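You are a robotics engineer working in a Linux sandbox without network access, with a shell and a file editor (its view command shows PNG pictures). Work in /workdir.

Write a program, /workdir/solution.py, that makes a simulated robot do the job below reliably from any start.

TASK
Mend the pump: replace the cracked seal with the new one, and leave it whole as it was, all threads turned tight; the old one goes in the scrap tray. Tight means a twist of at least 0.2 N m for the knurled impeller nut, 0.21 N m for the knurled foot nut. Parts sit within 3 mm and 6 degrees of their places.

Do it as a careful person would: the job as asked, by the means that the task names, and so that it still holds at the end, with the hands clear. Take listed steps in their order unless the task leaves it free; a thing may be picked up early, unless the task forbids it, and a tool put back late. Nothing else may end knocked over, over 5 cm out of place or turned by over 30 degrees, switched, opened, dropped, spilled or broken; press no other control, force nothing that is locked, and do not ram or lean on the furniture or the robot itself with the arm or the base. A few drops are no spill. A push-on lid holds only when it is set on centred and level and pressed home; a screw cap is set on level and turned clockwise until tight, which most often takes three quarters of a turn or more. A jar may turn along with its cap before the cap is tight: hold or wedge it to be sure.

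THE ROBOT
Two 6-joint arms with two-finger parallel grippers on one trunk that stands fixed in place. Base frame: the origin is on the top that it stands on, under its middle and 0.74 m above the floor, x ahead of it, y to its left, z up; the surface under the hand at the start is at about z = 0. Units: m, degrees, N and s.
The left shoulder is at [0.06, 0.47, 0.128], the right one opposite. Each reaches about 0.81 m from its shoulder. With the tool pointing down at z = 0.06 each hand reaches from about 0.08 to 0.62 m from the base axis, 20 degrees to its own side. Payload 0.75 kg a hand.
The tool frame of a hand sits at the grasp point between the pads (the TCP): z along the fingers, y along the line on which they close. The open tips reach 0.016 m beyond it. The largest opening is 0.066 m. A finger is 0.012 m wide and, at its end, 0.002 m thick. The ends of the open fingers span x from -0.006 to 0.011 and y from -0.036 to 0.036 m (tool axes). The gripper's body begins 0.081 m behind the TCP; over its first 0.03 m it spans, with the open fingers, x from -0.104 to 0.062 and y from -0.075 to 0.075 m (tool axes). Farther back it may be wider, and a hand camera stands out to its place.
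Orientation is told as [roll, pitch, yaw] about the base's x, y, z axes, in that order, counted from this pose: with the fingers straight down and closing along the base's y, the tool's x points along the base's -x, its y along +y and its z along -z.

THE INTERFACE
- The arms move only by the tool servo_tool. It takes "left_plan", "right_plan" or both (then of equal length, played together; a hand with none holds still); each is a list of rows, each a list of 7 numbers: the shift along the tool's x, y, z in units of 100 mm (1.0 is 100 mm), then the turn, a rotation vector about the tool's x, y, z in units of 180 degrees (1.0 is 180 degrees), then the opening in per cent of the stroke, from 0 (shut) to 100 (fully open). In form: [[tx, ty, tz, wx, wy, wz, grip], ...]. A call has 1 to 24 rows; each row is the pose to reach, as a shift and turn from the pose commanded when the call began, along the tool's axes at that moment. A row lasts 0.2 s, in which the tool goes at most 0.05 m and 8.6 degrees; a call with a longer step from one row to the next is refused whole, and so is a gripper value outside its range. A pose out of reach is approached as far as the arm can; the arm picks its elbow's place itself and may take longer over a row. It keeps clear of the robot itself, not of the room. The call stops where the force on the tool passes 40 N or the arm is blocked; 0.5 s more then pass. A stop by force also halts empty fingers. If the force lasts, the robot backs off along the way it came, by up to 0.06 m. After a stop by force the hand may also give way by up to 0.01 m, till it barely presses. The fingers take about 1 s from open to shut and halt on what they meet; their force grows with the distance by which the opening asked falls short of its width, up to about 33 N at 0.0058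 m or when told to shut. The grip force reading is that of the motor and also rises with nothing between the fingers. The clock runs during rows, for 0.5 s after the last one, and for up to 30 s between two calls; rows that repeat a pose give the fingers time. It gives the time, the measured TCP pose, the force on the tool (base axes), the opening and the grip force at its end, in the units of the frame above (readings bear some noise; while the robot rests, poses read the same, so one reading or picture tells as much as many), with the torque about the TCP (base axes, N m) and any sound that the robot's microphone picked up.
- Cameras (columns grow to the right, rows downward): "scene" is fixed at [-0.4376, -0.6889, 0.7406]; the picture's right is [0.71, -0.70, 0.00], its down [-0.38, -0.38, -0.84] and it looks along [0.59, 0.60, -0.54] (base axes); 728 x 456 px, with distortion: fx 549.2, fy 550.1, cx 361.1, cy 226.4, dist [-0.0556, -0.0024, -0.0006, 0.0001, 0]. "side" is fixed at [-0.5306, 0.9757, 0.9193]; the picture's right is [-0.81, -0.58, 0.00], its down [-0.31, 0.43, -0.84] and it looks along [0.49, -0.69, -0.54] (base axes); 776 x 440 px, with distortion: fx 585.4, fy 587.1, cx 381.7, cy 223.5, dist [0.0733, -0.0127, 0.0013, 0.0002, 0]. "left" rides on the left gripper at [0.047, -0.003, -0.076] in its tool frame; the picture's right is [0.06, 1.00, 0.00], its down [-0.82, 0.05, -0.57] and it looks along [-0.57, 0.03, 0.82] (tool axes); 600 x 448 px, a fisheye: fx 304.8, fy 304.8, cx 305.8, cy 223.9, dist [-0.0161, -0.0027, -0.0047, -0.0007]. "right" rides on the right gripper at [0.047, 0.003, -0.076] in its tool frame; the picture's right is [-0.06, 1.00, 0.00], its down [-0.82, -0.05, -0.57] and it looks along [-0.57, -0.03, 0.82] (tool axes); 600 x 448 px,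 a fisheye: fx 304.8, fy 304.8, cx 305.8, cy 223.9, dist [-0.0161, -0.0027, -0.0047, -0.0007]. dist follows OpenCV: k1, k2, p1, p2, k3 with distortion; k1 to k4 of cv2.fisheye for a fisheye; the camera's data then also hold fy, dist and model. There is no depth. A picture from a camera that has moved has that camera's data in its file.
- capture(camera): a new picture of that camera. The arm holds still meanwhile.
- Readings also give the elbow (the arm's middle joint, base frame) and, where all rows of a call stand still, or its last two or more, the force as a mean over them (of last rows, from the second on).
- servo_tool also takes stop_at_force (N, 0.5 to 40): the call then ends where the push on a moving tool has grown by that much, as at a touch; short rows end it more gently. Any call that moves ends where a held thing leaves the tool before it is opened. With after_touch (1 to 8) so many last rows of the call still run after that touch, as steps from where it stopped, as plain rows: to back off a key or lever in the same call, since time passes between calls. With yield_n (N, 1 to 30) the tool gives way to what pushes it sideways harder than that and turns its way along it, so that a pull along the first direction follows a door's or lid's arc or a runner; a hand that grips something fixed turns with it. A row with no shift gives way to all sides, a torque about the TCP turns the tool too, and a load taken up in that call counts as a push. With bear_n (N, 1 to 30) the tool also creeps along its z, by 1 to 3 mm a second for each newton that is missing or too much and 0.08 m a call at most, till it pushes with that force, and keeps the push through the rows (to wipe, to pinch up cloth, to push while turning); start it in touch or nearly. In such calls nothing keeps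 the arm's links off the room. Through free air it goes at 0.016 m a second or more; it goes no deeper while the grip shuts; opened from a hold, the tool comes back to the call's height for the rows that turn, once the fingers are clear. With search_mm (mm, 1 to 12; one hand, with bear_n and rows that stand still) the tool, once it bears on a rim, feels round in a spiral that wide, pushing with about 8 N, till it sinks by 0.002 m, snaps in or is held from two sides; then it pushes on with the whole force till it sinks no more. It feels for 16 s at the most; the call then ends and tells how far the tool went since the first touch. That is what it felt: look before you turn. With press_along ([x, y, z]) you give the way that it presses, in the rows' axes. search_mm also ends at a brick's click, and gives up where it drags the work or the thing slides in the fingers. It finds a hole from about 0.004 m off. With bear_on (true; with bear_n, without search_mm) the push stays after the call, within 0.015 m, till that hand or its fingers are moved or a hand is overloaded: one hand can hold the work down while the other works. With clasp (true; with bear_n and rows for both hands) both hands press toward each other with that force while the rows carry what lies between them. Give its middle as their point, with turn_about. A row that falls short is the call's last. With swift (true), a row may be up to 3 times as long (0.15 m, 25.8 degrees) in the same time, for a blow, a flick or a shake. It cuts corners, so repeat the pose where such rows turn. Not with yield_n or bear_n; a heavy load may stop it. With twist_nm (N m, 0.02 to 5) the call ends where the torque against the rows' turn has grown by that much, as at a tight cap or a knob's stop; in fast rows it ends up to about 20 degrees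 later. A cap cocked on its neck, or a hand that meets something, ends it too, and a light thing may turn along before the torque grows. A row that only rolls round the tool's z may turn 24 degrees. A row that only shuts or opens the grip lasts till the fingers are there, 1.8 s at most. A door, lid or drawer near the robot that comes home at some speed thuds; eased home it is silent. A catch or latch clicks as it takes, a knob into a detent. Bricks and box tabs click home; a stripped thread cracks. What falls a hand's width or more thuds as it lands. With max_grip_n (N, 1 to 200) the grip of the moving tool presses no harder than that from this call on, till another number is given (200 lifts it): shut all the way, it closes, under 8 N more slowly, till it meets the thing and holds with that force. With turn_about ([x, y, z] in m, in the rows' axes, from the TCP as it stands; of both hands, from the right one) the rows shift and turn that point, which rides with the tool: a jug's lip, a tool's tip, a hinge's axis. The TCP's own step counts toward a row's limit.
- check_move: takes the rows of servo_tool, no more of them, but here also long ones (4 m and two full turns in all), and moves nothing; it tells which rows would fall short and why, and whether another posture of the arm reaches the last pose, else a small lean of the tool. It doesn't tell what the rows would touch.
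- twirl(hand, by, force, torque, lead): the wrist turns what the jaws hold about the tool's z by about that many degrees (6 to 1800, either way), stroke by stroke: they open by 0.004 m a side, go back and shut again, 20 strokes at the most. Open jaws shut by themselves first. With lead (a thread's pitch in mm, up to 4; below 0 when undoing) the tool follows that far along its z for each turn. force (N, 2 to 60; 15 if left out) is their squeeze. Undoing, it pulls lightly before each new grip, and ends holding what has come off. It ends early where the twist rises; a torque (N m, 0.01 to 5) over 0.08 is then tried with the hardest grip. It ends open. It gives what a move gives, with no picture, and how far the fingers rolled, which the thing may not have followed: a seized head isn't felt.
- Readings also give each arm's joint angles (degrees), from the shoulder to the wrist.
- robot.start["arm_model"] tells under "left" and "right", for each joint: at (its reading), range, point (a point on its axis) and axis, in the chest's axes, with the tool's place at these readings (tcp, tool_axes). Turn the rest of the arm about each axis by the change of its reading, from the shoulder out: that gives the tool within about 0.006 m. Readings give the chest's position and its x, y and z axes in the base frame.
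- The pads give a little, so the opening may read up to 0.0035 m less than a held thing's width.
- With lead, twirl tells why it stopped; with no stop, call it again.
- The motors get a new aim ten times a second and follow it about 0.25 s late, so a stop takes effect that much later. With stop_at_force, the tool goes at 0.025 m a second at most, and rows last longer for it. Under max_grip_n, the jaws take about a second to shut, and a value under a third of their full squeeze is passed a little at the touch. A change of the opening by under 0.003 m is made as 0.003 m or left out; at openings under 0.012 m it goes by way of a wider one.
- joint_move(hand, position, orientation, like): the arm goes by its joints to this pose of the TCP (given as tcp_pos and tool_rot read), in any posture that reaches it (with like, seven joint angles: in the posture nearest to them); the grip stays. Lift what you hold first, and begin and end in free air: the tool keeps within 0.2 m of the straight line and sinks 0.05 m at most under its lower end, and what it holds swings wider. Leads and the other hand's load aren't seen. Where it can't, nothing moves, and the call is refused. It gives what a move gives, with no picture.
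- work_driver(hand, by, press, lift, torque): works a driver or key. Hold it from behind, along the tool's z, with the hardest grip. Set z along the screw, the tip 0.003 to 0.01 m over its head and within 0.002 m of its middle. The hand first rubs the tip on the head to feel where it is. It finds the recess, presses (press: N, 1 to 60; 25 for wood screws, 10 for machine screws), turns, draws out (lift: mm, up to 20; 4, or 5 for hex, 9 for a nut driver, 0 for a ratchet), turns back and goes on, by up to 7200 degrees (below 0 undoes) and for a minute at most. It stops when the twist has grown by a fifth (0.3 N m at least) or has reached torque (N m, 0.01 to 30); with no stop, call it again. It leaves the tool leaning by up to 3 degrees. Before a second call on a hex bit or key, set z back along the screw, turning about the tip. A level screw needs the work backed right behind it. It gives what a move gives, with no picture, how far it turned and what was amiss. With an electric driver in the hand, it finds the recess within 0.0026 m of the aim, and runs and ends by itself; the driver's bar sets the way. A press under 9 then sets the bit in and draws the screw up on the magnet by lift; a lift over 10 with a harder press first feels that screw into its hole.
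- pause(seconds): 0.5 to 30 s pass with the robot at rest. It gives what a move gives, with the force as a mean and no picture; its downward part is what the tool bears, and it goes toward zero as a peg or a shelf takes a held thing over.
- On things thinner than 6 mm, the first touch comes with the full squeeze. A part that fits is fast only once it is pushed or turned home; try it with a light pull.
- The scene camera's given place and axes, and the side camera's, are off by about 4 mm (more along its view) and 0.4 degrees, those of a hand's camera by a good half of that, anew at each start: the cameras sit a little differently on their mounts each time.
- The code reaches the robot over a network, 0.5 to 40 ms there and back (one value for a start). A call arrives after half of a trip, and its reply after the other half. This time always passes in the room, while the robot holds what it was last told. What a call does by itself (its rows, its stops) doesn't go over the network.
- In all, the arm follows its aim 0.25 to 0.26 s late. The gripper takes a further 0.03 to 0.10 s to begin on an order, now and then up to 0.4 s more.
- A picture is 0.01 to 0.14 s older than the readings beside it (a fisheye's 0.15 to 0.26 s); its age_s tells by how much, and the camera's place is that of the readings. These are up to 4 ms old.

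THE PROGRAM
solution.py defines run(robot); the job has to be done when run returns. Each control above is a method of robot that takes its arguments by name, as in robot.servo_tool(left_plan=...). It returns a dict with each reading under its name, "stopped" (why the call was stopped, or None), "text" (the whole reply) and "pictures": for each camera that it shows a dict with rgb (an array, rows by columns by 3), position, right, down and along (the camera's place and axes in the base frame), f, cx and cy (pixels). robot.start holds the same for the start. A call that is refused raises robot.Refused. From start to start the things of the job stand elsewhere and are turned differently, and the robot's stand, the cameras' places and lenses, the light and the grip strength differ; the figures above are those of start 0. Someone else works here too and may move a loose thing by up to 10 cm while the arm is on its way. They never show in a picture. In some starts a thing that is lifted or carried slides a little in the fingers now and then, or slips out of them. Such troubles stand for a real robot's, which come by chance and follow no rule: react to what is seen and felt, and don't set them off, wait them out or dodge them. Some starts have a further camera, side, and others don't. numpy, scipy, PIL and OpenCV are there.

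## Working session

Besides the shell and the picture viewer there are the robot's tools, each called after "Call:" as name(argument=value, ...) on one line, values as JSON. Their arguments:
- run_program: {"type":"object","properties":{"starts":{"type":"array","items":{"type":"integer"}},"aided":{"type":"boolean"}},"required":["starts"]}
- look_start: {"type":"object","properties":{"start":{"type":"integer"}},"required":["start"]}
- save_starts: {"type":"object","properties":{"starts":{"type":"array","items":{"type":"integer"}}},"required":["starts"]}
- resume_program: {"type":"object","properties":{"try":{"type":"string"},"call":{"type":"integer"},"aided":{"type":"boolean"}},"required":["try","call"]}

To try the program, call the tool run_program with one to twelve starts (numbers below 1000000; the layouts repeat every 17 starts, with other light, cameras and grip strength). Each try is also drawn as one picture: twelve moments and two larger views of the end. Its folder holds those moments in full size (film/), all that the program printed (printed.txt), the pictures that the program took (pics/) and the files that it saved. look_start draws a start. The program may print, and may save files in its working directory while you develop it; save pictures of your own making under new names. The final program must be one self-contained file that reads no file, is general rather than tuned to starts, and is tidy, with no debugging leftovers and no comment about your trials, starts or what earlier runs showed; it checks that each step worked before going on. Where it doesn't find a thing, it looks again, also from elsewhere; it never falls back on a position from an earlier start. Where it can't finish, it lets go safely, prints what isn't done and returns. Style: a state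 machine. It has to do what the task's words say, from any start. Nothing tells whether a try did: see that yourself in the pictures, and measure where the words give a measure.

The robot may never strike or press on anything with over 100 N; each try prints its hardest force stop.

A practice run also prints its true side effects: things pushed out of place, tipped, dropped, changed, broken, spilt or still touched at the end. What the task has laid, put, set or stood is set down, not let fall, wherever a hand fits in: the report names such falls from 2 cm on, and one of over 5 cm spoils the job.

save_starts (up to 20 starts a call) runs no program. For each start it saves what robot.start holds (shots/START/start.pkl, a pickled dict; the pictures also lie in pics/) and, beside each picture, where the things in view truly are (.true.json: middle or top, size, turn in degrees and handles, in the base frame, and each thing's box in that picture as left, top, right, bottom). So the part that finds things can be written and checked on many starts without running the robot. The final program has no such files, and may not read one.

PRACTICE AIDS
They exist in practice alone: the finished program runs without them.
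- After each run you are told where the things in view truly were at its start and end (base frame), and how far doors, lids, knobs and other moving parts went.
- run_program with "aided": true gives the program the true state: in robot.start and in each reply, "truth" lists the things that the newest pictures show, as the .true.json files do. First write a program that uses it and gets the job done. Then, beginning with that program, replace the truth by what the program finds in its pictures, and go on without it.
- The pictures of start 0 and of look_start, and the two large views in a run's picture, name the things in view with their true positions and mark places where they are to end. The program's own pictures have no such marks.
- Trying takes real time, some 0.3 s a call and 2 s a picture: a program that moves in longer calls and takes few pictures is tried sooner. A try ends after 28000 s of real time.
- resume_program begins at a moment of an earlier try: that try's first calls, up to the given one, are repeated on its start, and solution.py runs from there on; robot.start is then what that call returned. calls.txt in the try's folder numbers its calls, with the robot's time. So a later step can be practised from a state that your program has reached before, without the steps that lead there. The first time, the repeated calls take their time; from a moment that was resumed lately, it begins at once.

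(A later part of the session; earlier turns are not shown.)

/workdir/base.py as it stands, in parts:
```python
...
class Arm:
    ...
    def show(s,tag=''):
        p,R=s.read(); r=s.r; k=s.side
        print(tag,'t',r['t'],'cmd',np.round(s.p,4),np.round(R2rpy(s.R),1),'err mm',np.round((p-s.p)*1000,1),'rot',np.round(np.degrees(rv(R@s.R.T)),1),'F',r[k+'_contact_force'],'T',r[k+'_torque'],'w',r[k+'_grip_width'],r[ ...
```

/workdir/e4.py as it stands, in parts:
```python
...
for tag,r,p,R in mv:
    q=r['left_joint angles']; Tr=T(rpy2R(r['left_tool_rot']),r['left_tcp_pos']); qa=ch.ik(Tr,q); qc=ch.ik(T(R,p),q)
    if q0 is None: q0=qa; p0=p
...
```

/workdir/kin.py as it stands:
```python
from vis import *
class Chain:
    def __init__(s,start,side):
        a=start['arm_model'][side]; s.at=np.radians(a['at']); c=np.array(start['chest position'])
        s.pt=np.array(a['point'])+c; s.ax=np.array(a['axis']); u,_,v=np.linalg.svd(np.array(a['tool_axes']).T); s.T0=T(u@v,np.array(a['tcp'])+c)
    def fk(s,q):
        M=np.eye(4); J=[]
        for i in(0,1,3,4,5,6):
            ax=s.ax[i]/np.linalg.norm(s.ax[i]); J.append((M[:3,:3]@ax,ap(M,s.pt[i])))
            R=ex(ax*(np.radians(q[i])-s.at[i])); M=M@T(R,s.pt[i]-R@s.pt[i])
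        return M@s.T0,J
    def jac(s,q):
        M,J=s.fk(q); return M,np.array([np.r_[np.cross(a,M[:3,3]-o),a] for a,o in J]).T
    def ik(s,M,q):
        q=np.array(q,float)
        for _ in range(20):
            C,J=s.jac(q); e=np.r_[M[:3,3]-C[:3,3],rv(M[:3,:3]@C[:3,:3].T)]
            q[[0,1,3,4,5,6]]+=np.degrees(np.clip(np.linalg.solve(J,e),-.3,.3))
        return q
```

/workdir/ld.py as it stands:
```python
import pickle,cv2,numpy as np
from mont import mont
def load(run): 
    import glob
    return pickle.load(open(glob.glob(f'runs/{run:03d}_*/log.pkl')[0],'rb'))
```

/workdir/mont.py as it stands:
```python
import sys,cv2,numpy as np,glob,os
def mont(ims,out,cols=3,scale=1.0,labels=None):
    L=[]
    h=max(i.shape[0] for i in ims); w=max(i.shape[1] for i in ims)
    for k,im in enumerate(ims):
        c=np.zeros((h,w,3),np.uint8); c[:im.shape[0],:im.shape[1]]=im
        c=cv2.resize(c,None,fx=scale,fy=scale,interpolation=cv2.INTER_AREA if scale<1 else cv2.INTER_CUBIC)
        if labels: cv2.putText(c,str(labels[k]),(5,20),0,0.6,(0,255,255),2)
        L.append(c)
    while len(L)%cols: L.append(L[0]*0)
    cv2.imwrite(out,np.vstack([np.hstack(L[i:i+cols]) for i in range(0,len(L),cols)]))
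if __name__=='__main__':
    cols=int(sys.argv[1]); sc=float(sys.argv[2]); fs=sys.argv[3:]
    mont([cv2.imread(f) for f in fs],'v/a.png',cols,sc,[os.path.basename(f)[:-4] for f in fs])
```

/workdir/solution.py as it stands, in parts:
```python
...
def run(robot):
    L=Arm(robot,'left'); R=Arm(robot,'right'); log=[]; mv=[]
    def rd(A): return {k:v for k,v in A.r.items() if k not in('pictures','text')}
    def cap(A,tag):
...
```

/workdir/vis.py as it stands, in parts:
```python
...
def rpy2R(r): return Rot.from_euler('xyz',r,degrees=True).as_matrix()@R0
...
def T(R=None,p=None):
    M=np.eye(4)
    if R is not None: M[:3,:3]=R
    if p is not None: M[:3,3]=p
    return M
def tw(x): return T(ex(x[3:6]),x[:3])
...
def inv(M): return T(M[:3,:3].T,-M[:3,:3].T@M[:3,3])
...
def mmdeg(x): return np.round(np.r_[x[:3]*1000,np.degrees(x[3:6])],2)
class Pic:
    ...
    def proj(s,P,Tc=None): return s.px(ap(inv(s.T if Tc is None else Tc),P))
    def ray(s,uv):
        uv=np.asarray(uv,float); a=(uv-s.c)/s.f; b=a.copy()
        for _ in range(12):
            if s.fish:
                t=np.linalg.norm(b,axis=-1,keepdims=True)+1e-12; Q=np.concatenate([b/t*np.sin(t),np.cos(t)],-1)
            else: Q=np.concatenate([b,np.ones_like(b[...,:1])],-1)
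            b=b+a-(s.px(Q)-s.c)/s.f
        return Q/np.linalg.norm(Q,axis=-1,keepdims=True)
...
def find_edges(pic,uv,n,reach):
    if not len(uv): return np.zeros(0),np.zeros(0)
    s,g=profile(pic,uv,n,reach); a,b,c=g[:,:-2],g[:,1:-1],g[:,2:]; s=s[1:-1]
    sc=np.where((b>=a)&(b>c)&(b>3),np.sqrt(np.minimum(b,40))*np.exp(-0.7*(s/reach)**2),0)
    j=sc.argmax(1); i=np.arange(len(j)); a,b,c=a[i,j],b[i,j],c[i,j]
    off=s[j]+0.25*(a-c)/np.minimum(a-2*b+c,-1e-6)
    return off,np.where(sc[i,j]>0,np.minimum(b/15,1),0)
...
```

View /workdir/v/a.png

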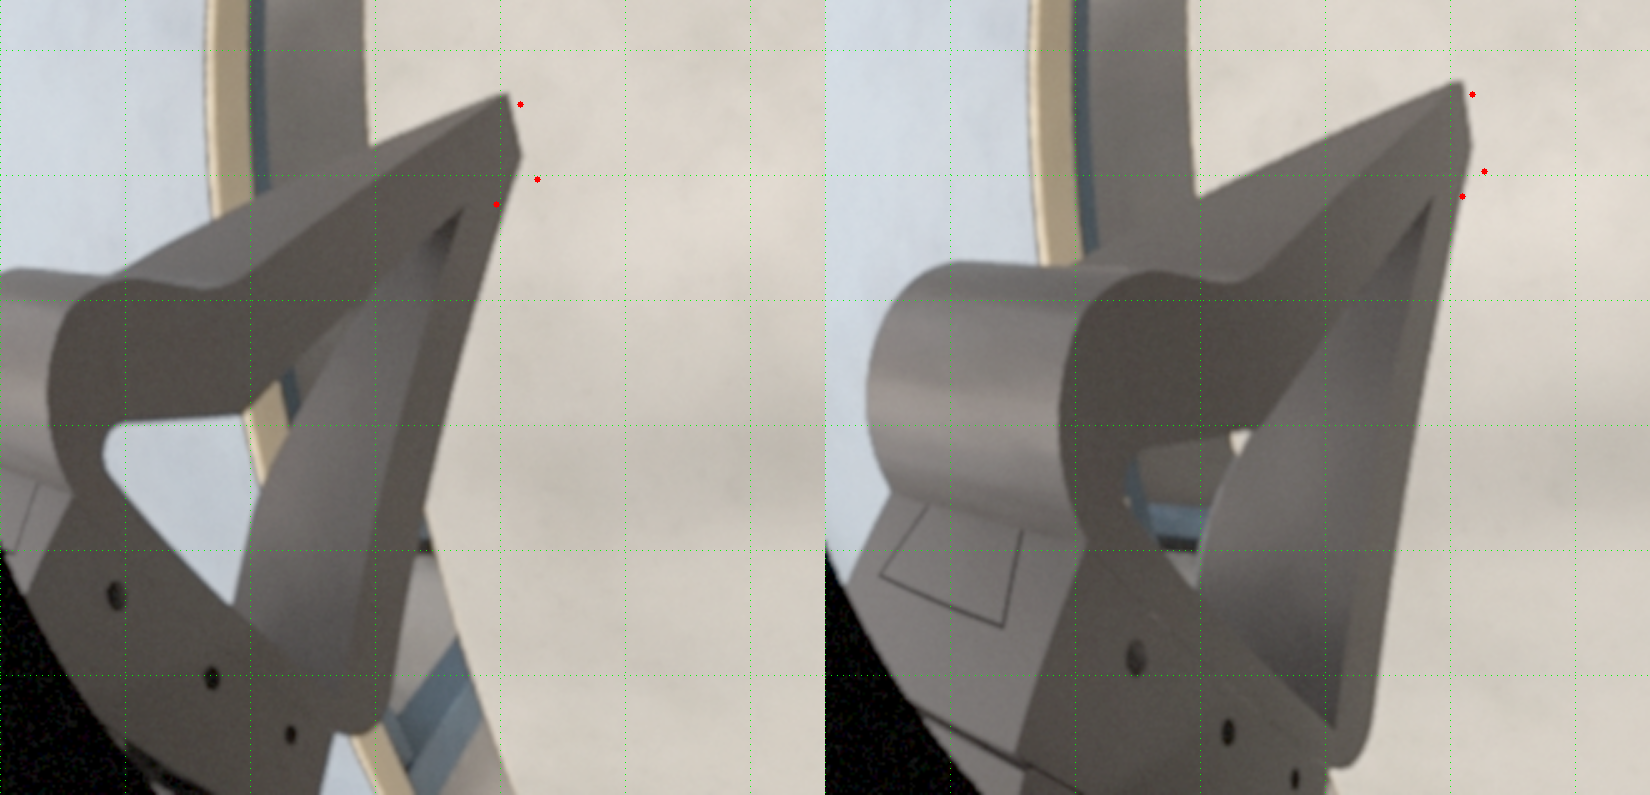

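```bash
cd /workdir; cat > e5.py <<'EOF'
from ld import *
from fit import *
np.set_printoptions(suppress=True,linewidth=200)
data=[]  # pic, mount0, w, group
G={}
def add(pd,r,side,key):
    p=Pic(pd); M=inv(T(rpy2R(r[side+'_tool_rot']),r[side+'_tcp_pos']))@p.T; g=G.setdefault(key,(len(G),M)); data.append((p,r[side+'_grip_width'],key))
for s in(13,7):
    for l in pickle.load(open(f'runs/004_start{s}/log.pkl','rb')): add(l[2],l[3],'right',(s,'right'))
for s in range(17):
    d=pickle.load(open(f'shots/{s}/start.pkl','rb'))
    for side in('left','right'): add(d['pictures'][side],d,side,(s,side))
# rough lines from two openings
p=data[0][0]; M=G[(13,'right')][1]
def plane(us,w):
    r=p.ray(np.array(us))@M[:3,:3].T; n=np.cross(*r); return n/np.linalg.norm(n),M[:3,3]+[0,w/2,0]
def line(u1,u2,zs):
    (n1,o1),(n2,o2)=plane(u1,.0659),plane(u2,.030)
    return [np.linalg.solve([n1,n2,[0,0,1]],[n1@o1,n2@o2,z]) for z in zs]
f=lambda x,y:((x%825)/2.5,y/2.5+130)
A=line([f(507,93),f(150,255)],[f(1461,81),f(1198,197)],[.016,-.015]); C=line([f(521,156),f(392,670)],[f(1472,146),f(1378,680)],[.016,-.04]); print(np.array(A+C)*1e3)
par=np.array([*A[0],*C[0],*A[1][:2],*C[1][:2]])*1e3
def samples(par,w):
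    par=par*1e-3; a,b,A1,C1=par[:3],par[3:6],np.r_[par[6:8],-.015],np.r_[par[8:10],-.04]; P=[];D=[]
    for s in(1,-1):
        for u,v,n,lo,hi in((a,b,6,.15,.85),(a,A1,14,.06,1),(b,C1,14,.06,1)):
            t=np.linspace(lo,hi,n)[:,None]; P.append((u+(v-u)*t-[0,w/2,0])*[1,s,1]); D.append(np.tile((v-u)*[1,s,1],(n,1)))
    return np.vstack(P),np.vstack(D)
X=np.zeros((len(G),6))
for reach in(10,8,6,4,3,2,2):
    obs=[]
    for p,w,key in data:
        g,M=G[key]; Tc=M@tw(X[g]); P,D=samples(par,w); uv=p.proj(P,Tc); t=p.proj(P+D*1e-3,Tc)-uv; t/=np.linalg.norm(t,axis=1)[:,None]; n=np.c_[t[:,1],-t[:,0]]
        off,gw=find_edges(p,uv,n,reach); obs.append((uv+n*off[:,None],n,gw))
    for it in range(3):
        N=10+X.size; H=np.zeros((N,N)); b=np.zeros(N); inl=[]
        for (p,w,key),(q,n,gw) in zip(data,obs):
            g,M=G[key]; F=lambda par,x:((p.proj(samples(par,w)[0],M@tw(x))-q)*n).sum(1)
            r=F(par,X[g]); J=np.stack([(F(par+e*.01,X[g])-r)/.01 for e in np.eye(10)]+[(F(par,X[g]+e*1e-5)-r)/1e-5 for e in np.eye(6)],1)
            ww=gw/(1+(r/(reach*.3))**2)**2; ix=np.r_[:10,10+6*g:16+6*g]; H[np.ix_(ix,ix)]+=J.T@(J*ww[:,None]); b[ix]+=J.T@(ww*r); inl.append(np.mean(abs(r)<.5))
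        Pp=np.r_[[.1]*10,np.tile(1/np.repeat([.0015,.005],3)**2,len(G))]; H+=np.diag(Pp); b[10:]+=Pp[10:]*X.ravel()
        x=-np.linalg.solve(H,b); par=par+x[:10]; X+=x[10:].reshape(-1,6)
print(par.round(2),np.sqrt(np.diag(np.linalg.inv(H)))[:10].round(2)); print(np.round(inl,2))
print('sd',mmdeg(X.std(0)))
for side in('left','right'):
    print(side,mmdeg(np.mean([X[g] for k,(g,M) in G.items() if k[1]==side],0)))
g,M=G[(13,'left')]; print('13 left, tool axes',((M@tw(X[g]))[:3,3]-M[:3,3])*1e3,np.degrees(M[:3,:3]@X[g][3:]))
EOF
python3 e5.py
```

```text
[[  8.39390549   0.05666957  16.        ]
 [ 13.32608111 -18.1748865  -15.        ]
 [  0.59756968  -0.22978419  16.        ]
 [-19.46493299  -5.54488388 -40.        ]]
[  8.43  -0.48  17.49  -1.52  -0.07  16.51  14.57 -15.82 -22.04  -5.76] [0.37 0.22 0.67 0.31 0.09 0.39 0.33 0.71 0.35 0.11]
[0.93 0.99 0.94 0.87 0.44 0.46 0.4  0.1  0.88 0.93 0.99 1.   1.   1.   1.   1.   0.97 1.   0.91 1.   0.96 0.94 0.99 0.46 0.99 0.9  0.99 0.99 0.9  0.84 0.99 1.   1.   1.   0.96 0.94 0.91 0.96 0.93
 0.25 0.94 1.  ]
sd [1.05 1.38 1.86 0.07 0.11 0.12]
left [-0.32 -0.12 -0.53  0.    0.12  0.01]
right [ 0.33  0.09  0.51 -0.01 -0.05  0.07]
13 left, tool axes [ 2.22557878 -1.58576877  1.0782876 ] [-0.06593399  0.14244773 -0.16285401]
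```

```bash
cd /workdir; cat > e6.py <<'EOF'
from ld import *
from kin import *
np.set_printoptions(suppress=True,linewidth=200)
I=[0,1,3,4,5,6]
for s in (13,7):
    mv=pickle.load(open(f'runs/004_start{s}/mv.pkl','rb')); ch=Chain(pickle.load(open(f'shots/{s}/start.pkl','rb')),'left')
    E=[];TAU=[];Q=[]
    for tag,r,p,R in mv:
        q=r['left_joint angles']; Tr=T(rpy2R(r['left_tool_rot']),r['left_tcp_pos']); qa=ch.ik(Tr,q); qc=ch.ik(T(R,p),q)
        E.append((qc-qa)[I]); TAU.append(ch.jac(qa)[1].T@np.r_[r['left_contact_force'],r['left_torque']]); Q.append(qa[I])
    E,TAU,Q=map(np.array,(E,TAU,Q))
    for j in range(6):
        A=np.c_[TAU[:46,j],np.ones(46)]; x=np.linalg.lstsq(A,E[:46,j],rcond=None)[0]
        print(s,j,x.round(2),'res',(A@x-E[:46,j]).std().round(3),'tau',TAU[:,j].min().round(2),TAU[:,j].max().round(2),'e',E[:46,j].min().round(2),E[:46,j].max().round(2))
    if s==7:
        for k in range(3,46): print(k,*[f'| {Q[k,j]-Q[k-1,j]:5.2f} {E[k,j]:5.2f} {TAU[k,j]:5.2f}' for j in (0,1,2,4)])
EOF
python3 e6.py
```

```text
13 0 [-0.36 -0.29] res 0.138 tau -0.74 0.44 e -0.62 -0.09
13 1 [ 0.06 -0.06] res 0.369 tau -1.36 1.97 e -0.91 0.34
13 2 [-0.12 -0.22] res 0.182 tau -3.56 3.26 e -0.92 0.46
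13 3 [-0.    0.62] res 0.02 tau -0.41 0.31 e 0.59 0.71
13 4 [ 0.07 -0.05] res 0.138 tau -2.48 2.26 e -0.45 0.27
13 5 [-2.11 -0.21] res 0.156 tau -0.08 0.07 e -0.57 -0.02
7 0 [-0.23 -0.18] res 0.106 tau -0.58 0.56 e -0.46 0.05
7 1 [ 0.14 -0.1 ] res 0.424 tau -1.44 1.71 e -1.09 0.34
7 2 [-0.14  0.01] res 0.156 tau -3.99 3.89 e -0.72 0.58
7 3 [0.   0.31] res 0.017 tau -0.32 0.34 e 0.28 0.35
7 4 [ 0.09 -0.09] res 0.117 tau -2.92 2.26 e -0.41 0.29
7 5 [-2.37 -0.05] res 0.115 tau -0.05 0.05 e -0.33 0.18
3 | -0.00 -0.07 -0.00 | -0.01  0.07 -0.77 |  0.06  0.28 -0.65 | -0.06 -0.13  0.15
4 | -0.01 -0.27  0.04 |  0.00  0.13 -0.40 |  0.02  0.17  0.38 | -0.02 -0.09  0.72
5 | -0.11 -0.38 -0.17 |  0.17  0.03  0.02 |  0.03  0.05  1.42 | -0.00 -0.07  1.14
6 | -0.24 -0.36  0.27 |  0.02  0.09 -0.21 | -0.04  0.00  0.83 |  0.02 -0.07  0.93
7 | -0.25 -0.33  0.03 | -0.00  0.16 -0.16 |  0.00 -0.09  1.07 | -0.00 -0.05  1.09
8 | -0.09 -0.46  0.22 |  0.12  0.11  0.20 |  0.01 -0.20  2.21 | -0.04  0.01  1.49
9 | -0.30 -0.37 -0.12 |  0.14  0.05  0.93 | -0.16 -0.14  3.18 |  0.02  0.01  1.67
10 | -0.24 -0.35  0.32 | -0.06  0.18  0.44 |  0.06 -0.29  2.49 |  0.00  0.03  1.46
11 | -0.01 -0.12 -0.35 |  0.02  0.08  0.17 | -0.03 -0.16  1.34 |  0.01  0.00  0.78
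12 |  0.15 -0.05 -0.30 |  0.07 -0.07  0.33 | -0.11  0.04  1.74 |  0.04 -0.06  0.97
13 |  0.23 -0.06 -0.26 | -0.03 -0.11 -0.18 |  0.02  0.12  0.07 |  0.01 -0.09  0.09
14 |  0.11  0.05 -0.28 |  0.00 -0.18  0.07 |  0.06  0.15 -0.64 | -0.06 -0.05 -0.56
15 |  0.34 -0.07  0.04 |  0.04 -0.29 -1.05 | -0.04  0.27 -2.27 |  0.09 -0.17 -0.84
16 |  0.25 -0.10  0.17 |  0.02 -0.38 -0.36 | -0.01  0.37 -1.53 | -0.01 -0.17 -0.89
17 |  0.17 -0.05 -0.14 |  0.00 -0.45 -1.04 |  0.05  0.40 -2.60 | -0.06 -0.14 -1.22
18 |  0.00 -0.11 -0.47 | -0.06 -0.68 -0.59 |  0.49  0.29 -3.12 | -0.02 -0.19 -1.72
19 |  0.04 -0.20 -0.04 | -0.01 -0.96 -0.30 |  0.23  0.42 -3.53 | -0.02 -0.25 -2.15
20 | -0.03 -0.22 -0.10 | -0.29 -0.96 -0.35 |  0.52  0.27 -3.68 | -0.23 -0.09 -2.26
21 |  0.01 -0.28  0.31 | -0.17 -1.07 -0.52 |  0.20  0.43 -3.81 |  0.07 -0.24 -2.21
22 | -0.02 -0.31  0.09 | -0.34 -1.02 -0.37 |  0.33  0.45 -3.44 | -0.09 -0.21 -2.08
23 | -0.04 -0.32 -0.21 | -0.24 -1.07 -0.20 |  0.38  0.43 -3.39 | -0.14 -0.15 -2.09
24 | -0.00 -0.37  0.56 | -0.27 -1.09 -0.14 |  0.21  0.58 -3.43 |  0.06 -0.28 -2.23
25 |  0.00 -0.32 -0.11 |  0.00 -0.80  0.65 | -0.00  0.23 -1.49 |  0.00 -0.21 -1.50
26 | -0.02 -0.25 -0.05 | -0.08 -0.43  0.27 |  0.08 -0.21 -0.64 | -0.10 -0.04 -0.53
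27 | -0.00 -0.19 -0.38 |  0.03 -0.17  1.01 | -0.21 -0.37  2.49 |  0.08 -0.05  1.20
28 | -0.01 -0.13 -0.14 |  0.02  0.10  0.86 | -0.22 -0.51  3.02 | -0.00  0.03  1.67
29 | -0.01 -0.06  0.11 |  0.06  0.33  0.82 | -0.15 -0.72  3.00 | -0.01  0.11  1.72
30 |  0.06 -0.07  0.18 |  0.32  0.29  0.98 | -0.56 -0.53  3.32 |  0.04  0.15  1.59
31 |  0.08 -0.10 -0.35 |  0.25  0.34  0.63 | -0.32 -0.58  3.03 | -0.03  0.26  1.60
32 |  0.01 -0.11 -0.31 |  0.10  0.26  0.92 | -0.26 -0.64  3.21 |  0.26  0.29  1.58
33 | -0.02 -0.09 -0.13 | -0.05  0.34  0.83 | -0.39 -0.57  3.39 |  0.45  0.14  1.77
34 |  0.04 -0.13 -0.04 |  0.08  0.29  0.66 | -0.43 -0.47  2.87 |  0.35  0.09  1.44
35 | -0.02 -0.11 -0.36 | -0.02  0.34  0.82 | -0.13 -0.67  3.02 |  0.15  0.24  1.49
36 |  0.03 -0.14  0.01 |  0.20  0.18  1.48 | -0.44 -0.56  3.49 |  0.44  0.09  1.48
37 | -0.01 -0.12  0.10 | -0.04  0.26  1.20 | -0.43 -0.46  3.41 |  0.27  0.12  1.57
38 |  0.02 -0.15 -0.02 |  0.06  0.23  0.96 | -0.27 -0.53  3.28 |  0.21  0.21  1.61
39 |  0.00 -0.15  0.00 |  0.00  0.19  0.04 | -0.02 -0.17  0.38 |  0.02 -0.11  0.33
40 | -0.01 -0.13 -0.18 |  0.00  0.15 -0.16 | -0.01  0.17  0.58 |  0.00 -0.41  0.76
41 | -0.04 -0.09  0.13 | -0.03  0.15 -0.74 |  0.11  0.39 -1.31 | -0.38 -0.32 -0.26
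42 |  0.03 -0.12 -0.21 | -0.00  0.11 -1.24 |  0.35  0.37 -1.74 | -0.25 -0.37 -0.30
43 | -0.01 -0.11 -0.10 |  0.02  0.07 -1.43 |  0.48  0.22 -2.20 | -0.40 -0.27 -0.52
44 | -0.00 -0.11 -0.06 | -0.00  0.04 -1.34 |  0.33  0.22 -2.01 | -0.43 -0.14 -0.46
45 | -0.01 -0.10 -0.28 | -0.02  0.04 -0.91 |  0.32  0.22 -1.91 | -0.29 -0.14 -0.60
```

```bash
mkdir -p /workdir/src; cd /workdir; cat > src/10_geometry.py <<'EOF'
from dataclasses import dataclass

import cv2
import numpy as np
from scipy.spatial.transform import Rotation

MM = 0.001
DEG = np.pi / 180
DOWN = np.diag([-1.0, 1.0, -1.0])


# ---------------------------------------------------------------- poses

def rotation(vector):
    return cv2.Rodrigues(np.array(vector, float))[0]


def rotation_vector(matrix):
    return Rotation.from_matrix(matrix).as_rotvec()


def pose(turn=np.eye(3), place=(0, 0, 0)):
    result = np.eye(4)
    result[:3, :3], result[:3, 3] = turn, place
    return result


def shift(x=0.0, y=0.0, z=0.0):
    return pose(place=(x, y, z))


def upright(place, yaw=0.0):
    return pose(rotation((0, 0, yaw)), place)


def pointing_down(place, yaw, pitch=0.0):
    """Tool pose with the fingers down, leaning by pitch about the line on which they close."""
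    return pose(rotation((0, 0, yaw)) @ rotation((0, pitch, 0)) @ DOWN, place)


def inverse(frame):
    return pose(frame[:3, :3].T, -frame[:3, :3].T @ frame[:3, 3])


def carry(frame, points):
    return np.asarray(points, float) @ frame[:3, :3].T + frame[:3, 3]


def from_twist(twist):
    return pose(rotation(twist[3:]), twist[:3])


def to_twist(frame):
    return np.r_[frame[:3, 3], rotation_vector(frame[:3, :3])]


def difference(goal, now):
    """Shift and turn, in world axes, that take one pose to another."""
    return np.r_[goal[:3, 3] - now[:3, 3], rotation_vector(goal[:3, :3] @ now[:3, :3].T)]


def yaw_of(frame):
    """Heading of a frame's y axis, which is level in upright things and in a leaning tool alike."""
    return np.arctan2(-frame[0, 1], frame[1, 1])


def tilt_of(frame):
    return np.arccos(min(abs(frame[2, 2]), 1.0))


def wrap(angle, period=2 * np.pi):
    return (angle + period / 2) % period - period / 2


def spread(millimetres, degrees):
    """Covariance of a twist from its standard deviations."""
    return np.diag(np.r_[np.ones(3) * millimetres * MM, np.ones(3) * degrees * DEG] ** 2 + 1e-14)


def slope(function, size, step=1e-5):
    """Value and Jacobian of a function at zero."""
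    value = function(np.zeros(size))
    return value, np.stack([(function(axis * step) - value) / step for axis in np.eye(size)], -1)


class Shape:
    """Model of a thing in millimetres: solids that hide what is behind them, and edges that show.

    tubes: (x, y, z0, z1, radius, bore); boxes: (x0, x1, y0, y1, z0, z1); rings: (x, y, z, radius);
    lines: (from, to); flanks: (x, y, z0, z1, radius), the outline of a round side.
    """

    def __init__(self, tubes=(), boxes=(), rings=(), lines=(), flanks=(), pitch=3.0):
        self.tubes = np.reshape(tubes, (-1, 6)) * MM
        self.boxes = np.reshape(boxes, (-1, 6)) * MM
        self.flanks = np.reshape(flanks, (-1, 5)) * MM
        points, tangents = [np.zeros((0, 3))], [np.zeros((0, 3))]
        for x, y, z, radius in rings:
            count = int(round(26 * np.sqrt(radius) / pitch))
            angle = (np.arange(count) + 0.5) * 2 * np.pi / count
            points.append(np.c_[x + radius * np.cos(angle), y + radius * np.sin(angle), np.full(count, z)])
            tangents.append(np.c_[-np.sin(angle), np.cos(angle), np.zeros(count)])
        for first, last in lines:
            span = np.subtract(last, first)
            count = max(2, int(round(5 * np.sqrt(np.linalg.norm(span)) / pitch)))
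            points.append(first + np.outer((np.arange(count) + 0.5) / count, span))
            tangents.append(np.tile(span / np.linalg.norm(span), (count, 1)))
        self.points, self.tangents = np.vstack(points) * MM, np.vstack(tangents)

    def edges(self, eye):
        points, tangents = [self.points], [self.tangents]
        for x, y, z0, z1, radius in self.flanks:
            away = eye[:2] - (x, y)
            half = np.arccos(min(radius / np.linalg.norm(away), 1.0))
            for angle in np.arctan2(away[1], away[0]) + np.array([-half, half]):
                points.append([(x + radius * np.cos(angle), y + radius * np.sin(angle), z)
                               for z in np.linspace(z0, z1, 6)[1:-1]])
                tangents.append([(0, 0, 1)] * 4)
        return np.vstack(points), np.vstack(tangents)

    def hides(self, eye, points, skin=0.4 * MM):
        sight = points - eye
        sight = np.where(np.abs(sight) < 1e-9, 1e-9, sight)
        hidden = np.zeros(len(points), bool)
        for x, y, z0, z1, radius, bore in self.tubes:
            ends = (np.array([[z0 + skin], [z1 - skin]]) - eye[2]) / sight[:, 2]
            enter, leave = np.maximum(ends.min(0), 0), np.minimum(ends.max(0), 1)
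            away = eye[:2] - (x, y)
            nearest = np.clip(-(sight[:, :2] @ away) / (sight[:, :2] ** 2).sum(1), enter, leave)
            off = np.linalg.norm(away + sight[:, :2] * np.stack([nearest, enter, leave])[..., None], axis=2)
            hidden |= (leave > enter) & (off[0] < radius - skin) & (off.max(0) > (bore and bore + skin))
        for box in self.boxes:
            low, high = (box[::2] + skin - eye) / sight, (box[1::2] - skin - eye) / sight
            hidden |= np.minimum(np.maximum(low, high).min(1), 1) > np.maximum(np.minimum(low, high).max(1), 0)
        return hidden
EOF
cat > src/20_vision.py <<'EOF'


# ---------------------------------------------------------------- seeing

@dataclass
class Fit:
    """Where a model lies in a picture: the motion that puts it there, and how well the edges bear it out."""
    motion: np.ndarray
    twist: np.ndarray
    information: np.ndarray
    count: int
    support: float


class View:
    """A picture with its lens, its camera's pose and a mask of the pixels that show the room."""

    def __init__(self, picture):
        self.rgb = picture["rgb"]
        self.focal = np.array([picture["f"], picture.get("fy", picture["f"])])
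        self.centre = np.array([picture["cx"], picture["cy"]])
        self.dist = np.array(picture.get("dist", [0] * 5), float)
        self.fisheye = picture.get("model") == "fisheye"
        left, _, right = np.linalg.svd(np.c_[picture["right"], picture["down"], picture["along"]])
        self.pose = pose(left @ right, picture["position"])
        self.smooth = cv2.GaussianBlur(self.rgb.astype(np.float32), (0, 0), 0.7)
        self.clear = np.ones(self.rgb.shape[:2], np.uint8)
        if self.fisheye:
            rows, columns = np.indices(self.clear.shape)
            self.clear[np.hypot(columns - self.centre[0], rows - self.centre[1]) > self.focal[0]] = 0
        wide = cv2.GaussianBlur(self.smooth, (0, 0), 1.1)
        gx, gy = cv2.Sobel(wide, cv2.CV_32F, 1, 0) / 8, cv2.Sobel(wide, cv2.CV_32F, 0, 1) / 8
        xx, xy, yy = (gx * gx).sum(2), (gx * gy).sum(2), (gy * gy).sum(2)
        self.grain = np.stack([xx - yy, 2 * xy], -1) / (xx + yy + 20)[..., None]

    def _lens(self, rays):
        k = self.dist
        if self.fisheye:
            off = np.hypot(rays[..., 0], rays[..., 1]) + 1e-12
            angle = np.arctan2(off, rays[..., 2])
            a2 = np.minimum(angle ** 2, 1.7)
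            return rays[..., :2] * (angle * (1 + a2 * (k[0] + a2 * (k[1] + a2 * (k[2] + a2 * k[3])))) / off)[..., None]
        depth = np.maximum(rays[..., 2], 1e-3)
        x, y = rays[..., 0] / depth, rays[..., 1] / depth
        r2 = np.minimum(x * x + y * y, 1.5)
        gain = 1 + r2 * (k[0] + r2 * (k[1] + r2 * k[4]))
        return np.stack([x * gain + 2 * k[2] * x * y + k[3] * (r2 + 2 * x * x),
                         y * gain + 2 * k[3] * x * y + k[2] * (r2 + 2 * y * y)], -1)

    def project(self, points):
        return self._lens(carry(inverse(self.pose), points)) * self.focal + self.centre

    def rays(self, pixels):
        wanted = (np.asarray(pixels, float) - self.centre) / self.focal
        guess = wanted
        for _ in range(8):
            angle = np.linalg.norm(guess, axis=-1, keepdims=True) + 1e-12
            rays = np.concatenate([guess * np.sin(angle) / angle, np.cos(angle)] if self.fisheye
                                  else [guess, np.ones_like(angle)], -1)
            guess = guess + wanted - self._lens(rays)
        return rays / np.linalg.norm(rays, axis=-1, keepdims=True) @ self.pose[:3, :3].T

    def on_level(self, pixels, height):
        rays, eye = self.rays(pixels), self.pose[:3, 3]
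        return eye + rays * ((height - eye[2]) / np.minimum(rays[..., 2], -1e-3))[..., None]

    def sample(self, image, pixels, border=cv2.BORDER_CONSTANT):
        grid = np.float32(pixels if pixels.ndim == 3 else pixels[None])
        values = cv2.remap(image, grid[..., 0], grid[..., 1], cv2.INTER_LINEAR, borderMode=border)
        return values if pixels.ndim == 3 else values[0]

    def shows(self, points, solids=()):
        """Which points are in the picture and not behind a finger or one of the (shape, pose) solids."""
        flat = np.reshape(points, (-1, 3))
        column, row = np.round(self.project(flat)).astype(int).T
        height, width = self.clear.shape
        shown = (column > 2) & (column < width - 3) & (row > 2) & (row < height - 3)
        shown[shown] = self.clear[row[shown], column[shown]] > 0
        for shape, place in solids:
            back = inverse(place)
            shown[shown] = ~shape.hides(carry(back, self.pose[:3, 3]), carry(back, flat[shown]))
        return shown.reshape(np.shape(points)[:-1])

    def outline(self, things, others=()):
        """The edge points of (shape, pose) things that show, with their pixels and normals."""
        points, ahead = [], []
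        for shape, place in things:
            local, tangents = shape.edges(carry(inverse(place), self.pose[:3, 3]))
            points.append(carry(place, local))
            ahead.append(carry(place, local + 0.1 * MM * tangents))
        points, ahead = np.vstack(points), np.vstack(ahead)
        shown = self.shows(points, [*things, *others])
        pixels = self.project(points[shown])
        along = self.project(ahead[shown]) - pixels
        along /= np.linalg.norm(along, axis=1, keepdims=True) + 1e-12
        return points[shown], pixels, np.c_[along[:, 1], -along[:, 0]]

    def edges_near(self, pixels, normals, reach):
        """Offset along each normal to the likeliest edge within reach, and its weight."""
        steps = np.arange(-reach - 1, reach + 1.01, 0.5)
        across = pixels[:, None] + normals[:, None] * steps[:, None]
        along = np.c_[-normals[:, 1], normals[:, 0]][:, None]
        colour = sum(self.sample(self.smooth, across + side * along, cv2.BORDER_REPLICATE) for side in (-1.2, 0, 1.2))
        change = np.linalg.norm(colour[:, 2:] - colour[:, :-2], axis=2) / 3
        before, here, after, steps = change[:, :-2], change[:, 1:-1], change[:, 2:], steps[2:-2]
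        peak = (here >= before) & (here > after) & (here > 3)
        score = peak * np.sqrt(np.minimum(here, 40)) * np.exp(-0.7 * (steps / reach) ** 2)
        best = np.arange(len(score)), score.argmax(1)
        fraction = (before - after)[best] / np.minimum((before - 2 * here + after)[best], -1e-6)
        return steps[best[1]] + 0.25 * fraction * peak[best], peak[best] * np.minimum(here[best] / 15, 1)

    def _slide(self, pixels, normals, reach):
        """How well an outline lines up with the picture's edges at each shift of up to reach pixels."""
        grain = np.pad(self.grain * self.clear[..., None], ((reach, reach), (reach, reach), (0, 0)))
        score = np.zeros((2 * reach + 1,) * 2, np.float32)
        for (column, row), (a, b) in zip(np.round(pixels).astype(int), normals):
            window = grain[row:row + 2 * reach + 1, column:column + 2 * reach + 1]
            score += window[..., 0] * (a * a - b * b) + window[..., 1] * (2 * a * b)
        return score

    def fit(self, things, frame, doubt, others=(), guesses=(np.zeros(6),), search=0):
        """Move the things rigidly, by a twist of frame with covariance doubt, onto the picture's edges.

        It begins from the best of the guessed twists, each slid over the picture by up to search pixels.
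        """
        back, prior = inverse(frame), np.linalg.inv(doubt)

        def motion(twist):
            return frame @ from_twist(twist) @ back

        def outline(twist):
            points, pixels, normals = self.outline([(shape, motion(twist) @ at) for shape, at in things], others)
            return carry(inverse(motion(twist)), points), pixels, normals

        best, twist = -np.inf, np.zeros(6)
        for guess in guesses:
            points, pixels, normals = outline(guess)
            if len(points) < 8:
                continue
            score = self._slide(pixels, normals, search)
            if score.max() > best:
                best = score.max()
                slid = np.array(np.unravel_index(score.argmax(), score.shape))[::-1] - search
                _, rate = slope(lambda step: self.project(carry(motion(guess + step), points)).mean(0), 6)
                twist = guess + doubt @ rate.T @ np.linalg.solve(rate @ doubt @ rate.T + 0.01 * np.eye(2), slid)
        for reach in (7, 5, 3.5, 2.5, 2, 2):
            points, pixels, normals = outline(twist)
            if len(points) < 8:
                return Fit(np.eye(4), np.zeros(6), np.zeros((6, 6)), 0, 0.0)
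            offsets, strength = self.edges_near(pixels, normals, reach)
            found = pixels + normals * offsets[:, None]
            miss, rate = slope(lambda step: ((self.project(carry(motion(twist + step), points)) - found)
                                             * normals).sum(1), 6)
            step = np.zeros(6)
            for _ in range(4):
                weight = strength / (1 + ((miss + rate @ step) / (0.35 * reach)) ** 2) ** 2
                information = rate.T @ (rate * weight[:, None])
                step = -np.linalg.solve(information + prior, rate.T @ (weight * miss) + prior @ twist)
            twist = twist + step
        support = np.mean((np.abs(miss + rate @ step) < 1) & (strength > 0))
        return Fit(motion(twist), twist, information, len(points), float(support))
EOF
cat > src/30_arm.py <<'EOF'


# ---------------------------------------------------------------- the arms

STROKE = 0.066
JOINTS = [0, 1, 3, 4, 5, 6]
FRICTION_BAND = np.array([0.17, 0.55, 0.48, 0.22, 0.22, 0.2]) * DEG


def finger_edges(opening):
    """The straight edges of both fingers' outlines, in the tool frame."""
    near, far, back, inner = (8.43, 0.48, 17.49), (-1.52, 0.07, 16.51), (14.57, 15.82, -15), (-22.04, 5.76, -40)
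    return Shape(pitch=1.8, lines=[[(x, side * (y + opening / MM / 2), z) for x, y, z in edge]
                                   for edge in ((near, far), (near, back), (far, inner)) for side in (1, -1)])


FINGER_BLOCKS = ([(9.5, -1, 19), (-2.5, -1, 18), (16, 17, -15), (-23, 0, -40), (-30, 0, -66), (-30, 30, -66)],
                 [(15, 10, -15), (17, 24, -22), (22, 30, -38), (20, 45, -60), (-10, 60, -76), (-30, 5, -66)])


class Arm:
    """One arm: its true pose, learnt from what its camera sees, and moves that allow for its joints' friction.

    The unknowns are six joint offsets, the camera's seat on the hand and the stand's place in the room.
    """

    def __init__(self, robot, side):
        self.robot, self.side = robot, side
        model, chest = robot.start["arm_model"][side], np.array(robot.start["chest position"])
        self.zero = np.array(model["at"])[JOINTS] * DEG
        self.limits = np.array(model["range"])[JOINTS] * DEG
        self.pivots = np.array(model["point"])[JOINTS] + chest
        self.axes = np.array(model["axis"])[JOINTS]
        self.axes /= np.linalg.norm(self.axes, axis=1, keepdims=True)
        self.home = pose(Rotation.from_matrix(np.transpose(model["tool_axes"])).as_matrix(), model["tcp"] + chest)
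        self.errors = np.zeros(17)
        self.doubt = np.diag(np.r_[np.array([1, 1, 1, 3, 3, 3]) * DEG, [1.5 * MM] * 3, [0.25 * DEG] * 3,
                                   10 * MM, 10 * MM, 1.5 * MM, 2 * DEG, 1e-6] ** 2)
        self._note(robot.start)
        self.seat = inverse(self.forward(self.angles)[0]) @ View(robot.start["pictures"][side]).pose
        self.aim, self.lag, self.heading = self.angles.copy(), np.zeros(6), np.zeros(6)
        self.learnt_at = self.angles.copy()
        self.grip = 100.0

    def forward(self, angles):
        """Tool pose, joint axes and pivots at these joint angles."""
        frame, axes, pivots = np.eye(4), [], []
        for axis, pivot, angle in zip(self.axes, self.pivots, angles - self.zero):
            axes.append(frame[:3, :3] @ axis)
            pivots.append(carry(frame, pivot))
            turn = rotation(axis * angle)
            frame = frame @ pose(turn, pivot - turn @ pivot)
        return frame @ self.home, np.array(axes), np.array(pivots)

    def solve(self, goal, angles):
        """Joint angles that reach the goal, or None."""
        for _ in range(40):
            tool, axes, pivots = self.forward(angles)
            miss = difference(goal, tool)
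            if np.abs(miss).max() < 1e-6:
                return angles
            rate = np.c_[np.cross(axes, tool[:3, 3] - pivots), axes].T
            step = np.linalg.solve(rate.T @ rate + 1e-7 * np.eye(6), rate.T @ miss)
            angles = angles + step * min(1.0, 0.4 / np.abs(step).max())
        return None

    def _note(self, reply):
        def read(name):
            return np.array(reply[f"{self.side}_{name}"], float)

        self.stopped, self.force, self.torque = reply.get("stopped"), read("contact_force"), read("torque")
        self.opening = float(read("grip_width"))
        self.text = reply["text"]
        turn = Rotation.from_euler("xyz", read("tool_rot"), degrees=True).as_matrix() @ DOWN
        coarse = read("joint angles")[JOINTS] * DEG
        fine = self.solve(pose(turn, read("tcp_pos")), coarse)
        self.angles = coarse if fine is None else fine

    def _stand(self, errors):
        return upright(errors[12:15], errors[15])

    def _tool(self, errors):
        return self._stand(errors) @ self.forward(self.angles + errors[:6])[0]

    def _camera(self, errors):
        return self._tool(errors) @ self.seat @ from_twist(errors[6:12])

    @property
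    def tool(self):
        return self._tool(self.errors)

    def angles_for(self, goal):
        """Joint readings at which the tool is truly at the goal, or None if it is out of reach."""
        goal = inverse(self._stand(self.errors)) @ goal
        away = goal[:2, 3] - self.pivots[0, :2]
        waist = np.arctan2(away[1], away[0]) * self.axes[0, 2]
        seed = np.array([waist, 0, 90 * DEG, 0, 90 * DEG, 0])
        seed[5] = wrap(yaw_of(self.forward(seed)[0]) - yaw_of(goal)) * -np.sign(self.axes[5, 2])
        angles = self.solve(goal, seed)
        if angles is None:
            return None
        angles = wrap(angles) - self.errors[:6]
        inside = (angles > self.limits[:, 0] + 3 * DEG) & (angles < self.limits[:, 1] - 3 * DEG)
        return angles if inside.all() else None

    # -- moving

    def _play(self, angles, rest=0, pace=1.0, **options):
        """Take the aim to these joint angles along a straight line."""
        first, last = self.forward(self.aim)[0], self.forward(angles)[0]
        turns = [self.forward(self.aim + part * (angles - self.aim))[0][:3, :3] for part in np.linspace(0, 1, 9)]
        turn = sum(np.linalg.norm(rotation_vector(a.T @ b)) for a, b in zip(turns, turns[1:]))
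        count = int(max(np.linalg.norm(last[:3, 3] - first[:3, 3]) / 0.04, turn / (7.5 * DEG)) / pace) + 1
        path = [pose(self.forward(self.aim + part * (angles - self.aim))[0][:3, :3],
                     first[:3, 3] + part * (last[:3, 3] - first[:3, 3])) for part in np.arange(1, count + 1) / count]
        path += [last] * rest
        for begin in range(0, len(path), 24):
            rows = [to_twist(inverse(first) @ step) / np.repeat([0.1, np.pi], 3) for step in path[begin:begin + 24]]
            plan = [[*map(float, row), self.grip] for row in rows]
            self._note(self.robot.servo_tool(**{f"{self.side}_plan": plan}, **options))
            if self.stopped:
                break
            first = path[begin:begin + 24][-1]
        self.aim = angles
        if self.stopped:
            self.forget_aim()

    def forget_aim(self):
        """After a call that set the aim by itself: count from where the arm now is."""
        self.aim, self.heading = self.angles + self.lag, np.zeros(6)

    def move(self, goal, rest=0, pace=1.0, **options):
        """One move toward a true pose, each joint aimed past its goal by its friction band."""
        target = self.angles_for(goal)
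        if target is None:
            raise Trouble(f"the {self.side} arm does not reach {np.round(goal[:3, 3], 3)}")
        before, need = self.angles, target - self.angles
        way = np.sign(need) * (np.abs(need) > 0.04 * DEG)
        aim = np.where(way == 0, self.aim, target + self.lag + way * FRICTION_BAND * np.where(way == self.heading, 1, 0.8))
        self._play(aim, rest, pace, **options)
        if not self.stopped:
            went = self.angles - before
            slid = np.abs(went) > 0.1 * DEG
            self.heading = np.where(slid, np.sign(went), self.heading)
            self.lag = np.where(slid, self.aim - self.angles - self.heading * FRICTION_BAND,
                                self.lag + 0.6 * way * np.minimum(np.abs(target - self.angles), FRICTION_BAND))
        return not self.stopped

    def settle(self, goal, across=0.5 * MM, along=1.5 * MM, turn=0.7 * DEG, tries=6):
        """Move until the tool is within these bounds of the goal."""
        for _ in range(tries):
            miss = difference(goal, self.tool)
            if np.hypot(*miss[:2]) < across and abs(miss[2]) < along and np.linalg.norm(miss[3:]) < turn:
                return True
            if not self.move(goal, rest=1):
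                return False
        return False

    def set_opening(self, opening, **options):
        self.grip = float(np.clip(100 * opening / STROKE, 0, 100))
        self._play(self.aim, rest=1, **options)

    def wait(self, seconds=0.5):
        self._note(self.robot.pause(seconds=seconds))

    # -- seeing

    def look(self):
        """A picture from the hand at rest, with the camera's true pose and the fingers masked."""
        self.wait()
        view = View(self.robot.capture(camera=self.side)["pictures"][self.side])
        fine = self.solve(view.pose @ inverse(self.seat), self.angles)
        self.angles = self.angles if fine is None else fine
        view.pose = self._camera(self.errors)
        for block in FINGER_BLOCKS:
            corners = np.array(block) * MM + (0, self.opening / 2, 0)
            points = np.vstack([corners + part * (np.roll(corners, skip, 0) - corners)
                                for part in (0, 0.25, 0.5, 0.75) for skip in (1, 2, 3)])
            for side in (1, -1):
                hull = cv2.convexHull(np.int32(view.project(carry(self.tool, points * (1, side, 1)))))
                cv2.fillPoly(view.clear, [hull], 0)
        view.clear = cv2.erode(view.clear, np.ones((5, 5), np.uint8))
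        return view

    def _learn(self, view, relative, noise, things, least, **options):
        """Kalman update from things whose pose in the camera is the function relative of the unknowns."""
        now = relative(self.errors)
        _, rate = slope(lambda step: to_twist(inverse(now) @ relative(self.errors + step)), len(self.errors))
        expected = rate @ self.doubt @ rate.T + noise
        fit = view.fit(things, view.pose @ now, expected, **options)
        if fit.support < least or fit.count < 25:
            return fit, False
        gain = self.doubt @ rate.T @ np.linalg.inv(expected)
        self.errors = self.errors + gain @ fit.twist
        self.doubt = self.doubt - gain @ (expected - np.linalg.inv(np.linalg.inv(expected) + fit.information)) @ gain.T
        view.pose = self._camera(self.errors)
        return fit, True

    def learn_seat(self):
        """Find how the camera sits on the hand from the outline of the fingers."""
        view = self.look()
        view.clear[:] = 1
        guesses = [np.array([0, 0, depth * MM, 0, 0, 0]) for depth in (-3, 0, 3)]
        return self._learn(view, lambda errors: inverse(self.seat @ from_twist(errors[6:12])), spread(0.1, 0.05),
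                           [(finger_edges(self.opening), self.tool)], 0.7, guesses=guesses, search=16)

    def learn_place(self, view, things, others=(), search=8):
        """Correct the arm's pose from things that stand fixed."""
        travel = min(np.linalg.norm((self.angles - self.learnt_at)[:5]) / (30 * DEG), 1.0)
        self.doubt[:6, :6] += np.eye(6) * travel * (0.12 * DEG) ** 2
        self.learnt_at = self.angles.copy()
        frame = things[0][1] @ shift(z=0.12)
        guesses = [np.array([0, 0, 0, 0, 0, turn * DEG]) for turn in ((-6, -3, 0, 3, 6) if search > 20 else (0,))]
        return self._learn(view, lambda errors: inverse(self._camera(errors)) @ frame, spread(0.15, 0.08),
                           things, 0.55, others=others, guesses=guesses, search=search)
EOF
cat > src/15_parts.py <<'EOF'


class Trouble(Exception):
    """A step that did not work."""


STUD = 66
CORNERS = [(70.5, 85.5), (-70.5, 85.5), (-70.5, -85.5), (70.5, -85.5)]
BODY = Shape(
    boxes=[(-70.5, 70.5, -85.5, 85.5, 0, 5.5), (50, 78, -13, 13, 95, 121), (-11, 11, -64, 64, 6, 55),
           (-9, 9, -75, 75, 114, 124)],
    tubes=[(0, 0, 91.5, 124, 52, 0), (0, 0, 50, 91.5, 47.5, 0), (0, 0, 20, 50, 51, 0)],
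    lines=[((*CORNERS[i - 1], z), (*CORNERS[i], z)) for i in range(4) for z in (0, 5.5)],
    rings=[(x * 57.5, y * 72.5, 7.5, 7) for x in (1, -1) for y in (1, -1)] + [(0, 0, 91.5, 52)],
    flanks=[(0, 0, 92, 124, 52)])
PLATE = Shape(tubes=[(0, 0, 0, 6.5, 52, 0)], boxes=[(-11, 11, -77, 77, 0, 6)], rings=[(0, 0, 6.5, 52)])
STRAINER = Shape(tubes=[(0, 0, 0, 24.3, 46, 0), (0, 0, 24, 39.5, 14.3, 0)], boxes=[(-11, 11, -77, 77, 14, 18)],
                 rings=[(0, 0, 24.3, 46), (0, 0, 39.5, 14.3)], flanks=[(0, 0, 25, 39, 14.3)])
FOOT_NUT = Shape(tubes=[(0, 0, 14, 26, 14, 0), (0, 0, 0, 14, 9.2, 0)], rings=[(0, 0, 26, 14), (0, 0, 14.2, 14)],
                 flanks=[(0, 0, 14, 26, 14), (0, 0, 0, 14, 9.2)])
EOF
cat > dev.py <<'EOF'
import glob,pickle,os,sys
for _f in ['10_geometry','15_parts','20_vision','30_arm']: exec(compile(open(f'/workdir/src/{_f}.py').read(),_f,'exec'))
np.set_printoptions(suppress=True,linewidth=200)
def md(x): return np.round(np.r_[x[:3]/MM,x[3:6]/DEG],1)
def draw(view,things,others=(),zoom=2,col=(0,255,0),im=None):
    if im is None: im=cv2.resize(view.rgb[:,:,::-1],None,fx=zoom,fy=zoom,interpolation=cv2.INTER_CUBIC)
    for u in view.outline(things,others)[1]: cv2.circle(im,tuple(np.round(((u+.5)*zoom-.5)*16).astype(int)),12,col,-1,cv2.LINE_AA,4)
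    return im
def slim(v): return dict(rgb=v.rgb,f=v.focal[0],fy=v.focal[1],cx=v.centre[0],cy=v.centre[1],dist=v.dist,model='fisheye' if v.fisheye else 'radial',position=v.pose[:3,3].copy(),right=v.pose[:3,0].copy(),down=v.pose[:3,1].copy(),along=v.pose[:3,2].copy(),clear=v.clear)
def fat(d):
    v=View(d); v.clear=d['clear']; return v
def save_arm(A,name): pickle.dump({k:v for k,v in A.__dict__.items() if k!='robot'},open(name,'wb'))
def load_arm(robot,name):
    A=Arm.__new__(Arm); A.__dict__=pickle.load(open(name,'rb')); A.robot=robot; return A
EOF
cat > solution.py <<'EOF'
exec(open('/workdir/dev.py').read())
def run(robot):
    L=Arm(robot,'left'); log=[]; P=shift(.145,.1,0); out=open('out.txt','w')
    def pr(*a): print(*a,file=out,flush=True)
    whole=[(BODY,P),(PLATE,P@shift(z=.124)),(STRAINER,P@shift(z=.13)),(FOOT_NUT,P@shift(0,.066,.148)),(FOOT_NUT,P@shift(0,-.066,.148))]
    L.move(pointing_down((.22,.15,.33),-80*DEG))
    f,ok=L.learn_seat(); pr('seat',ok,f.support,md(f.twist))
    L.set_opening(0.035); f,ok=L.learn_seat(); pr('seat',ok,f.support,md(f.twist)); L.set_opening(0.066)
    for k,(p,y) in enumerate([((.145,.14,.29),-90),((.12,.1,.26),0),((.19,.1,.25),-175),((.145,.2,.24),-90),((.145,.07,.24),-90),((.145,.166,.2),-90)]):
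        L.move(pointing_down(p,y*DEG)); v=L.look(); f,ok=L.learn_place(v,whole,search=35 if k==0 else 15); pr('place',ok,round(f.support,2),f.count,md(f.twist)); log.append(('cal',slim(v),L.tool,L.opening))
    pr(L.errors[:6]/DEG,md(L.errors[6:12]),L.errors[12:])
    rng=np.random.default_rng(0)
    for t in range(6):
        G=pointing_down(np.array([0.145,0.1,0.23])+rng.uniform(-1,1,3)*[0.01,0.07,0.02],rng.uniform(-120,0)*DEG)
        for k in range(5): L.move(G,rest=1); pr(t,md(difference(L.tool,G)))
    L.set_opening(0.042)
    G=pointing_down((.145,.166,.2),-90*DEG); L.settle(G)
    v=L.look(); f,ok=L.learn_place(v,whole); pr('place',ok,round(f.support,2),f.count,md(f.twist)); log.append(('pre',slim(v),L.tool,L.opening))
    G=pointing_down((.145,.166,.174),-90*DEG); pr(L.settle(G),md(difference(L.tool,G)))
    v=L.look(); log.append(('at',slim(v),L.tool,L.opening))
    L.set_opening(0); pr('closed',L.opening,md(difference(L.tool,G)),L.force)
    v=L.look(); log.append(('closed',slim(v),L.tool,L.opening))
    L.set_opening(0.04)
    for k in range(4):
        r=robot.twirl(hand='left',by=-360,lead=-1.5,force=25); L._note(r); L.forget_aim(); pr([x for x in r['text'].split('\n') if not x.startswith(('right','chest'))]); pr(md(difference(L.tool,G)))
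        v=L.look(); log.append(('tw',slim(v),L.tool,L.opening))
        if L.opening<0.029: break
    pickle.dump(log,open('log.pkl','wb')); save_arm(L,'L.pkl')
EOF
```

```text
(no output)
```

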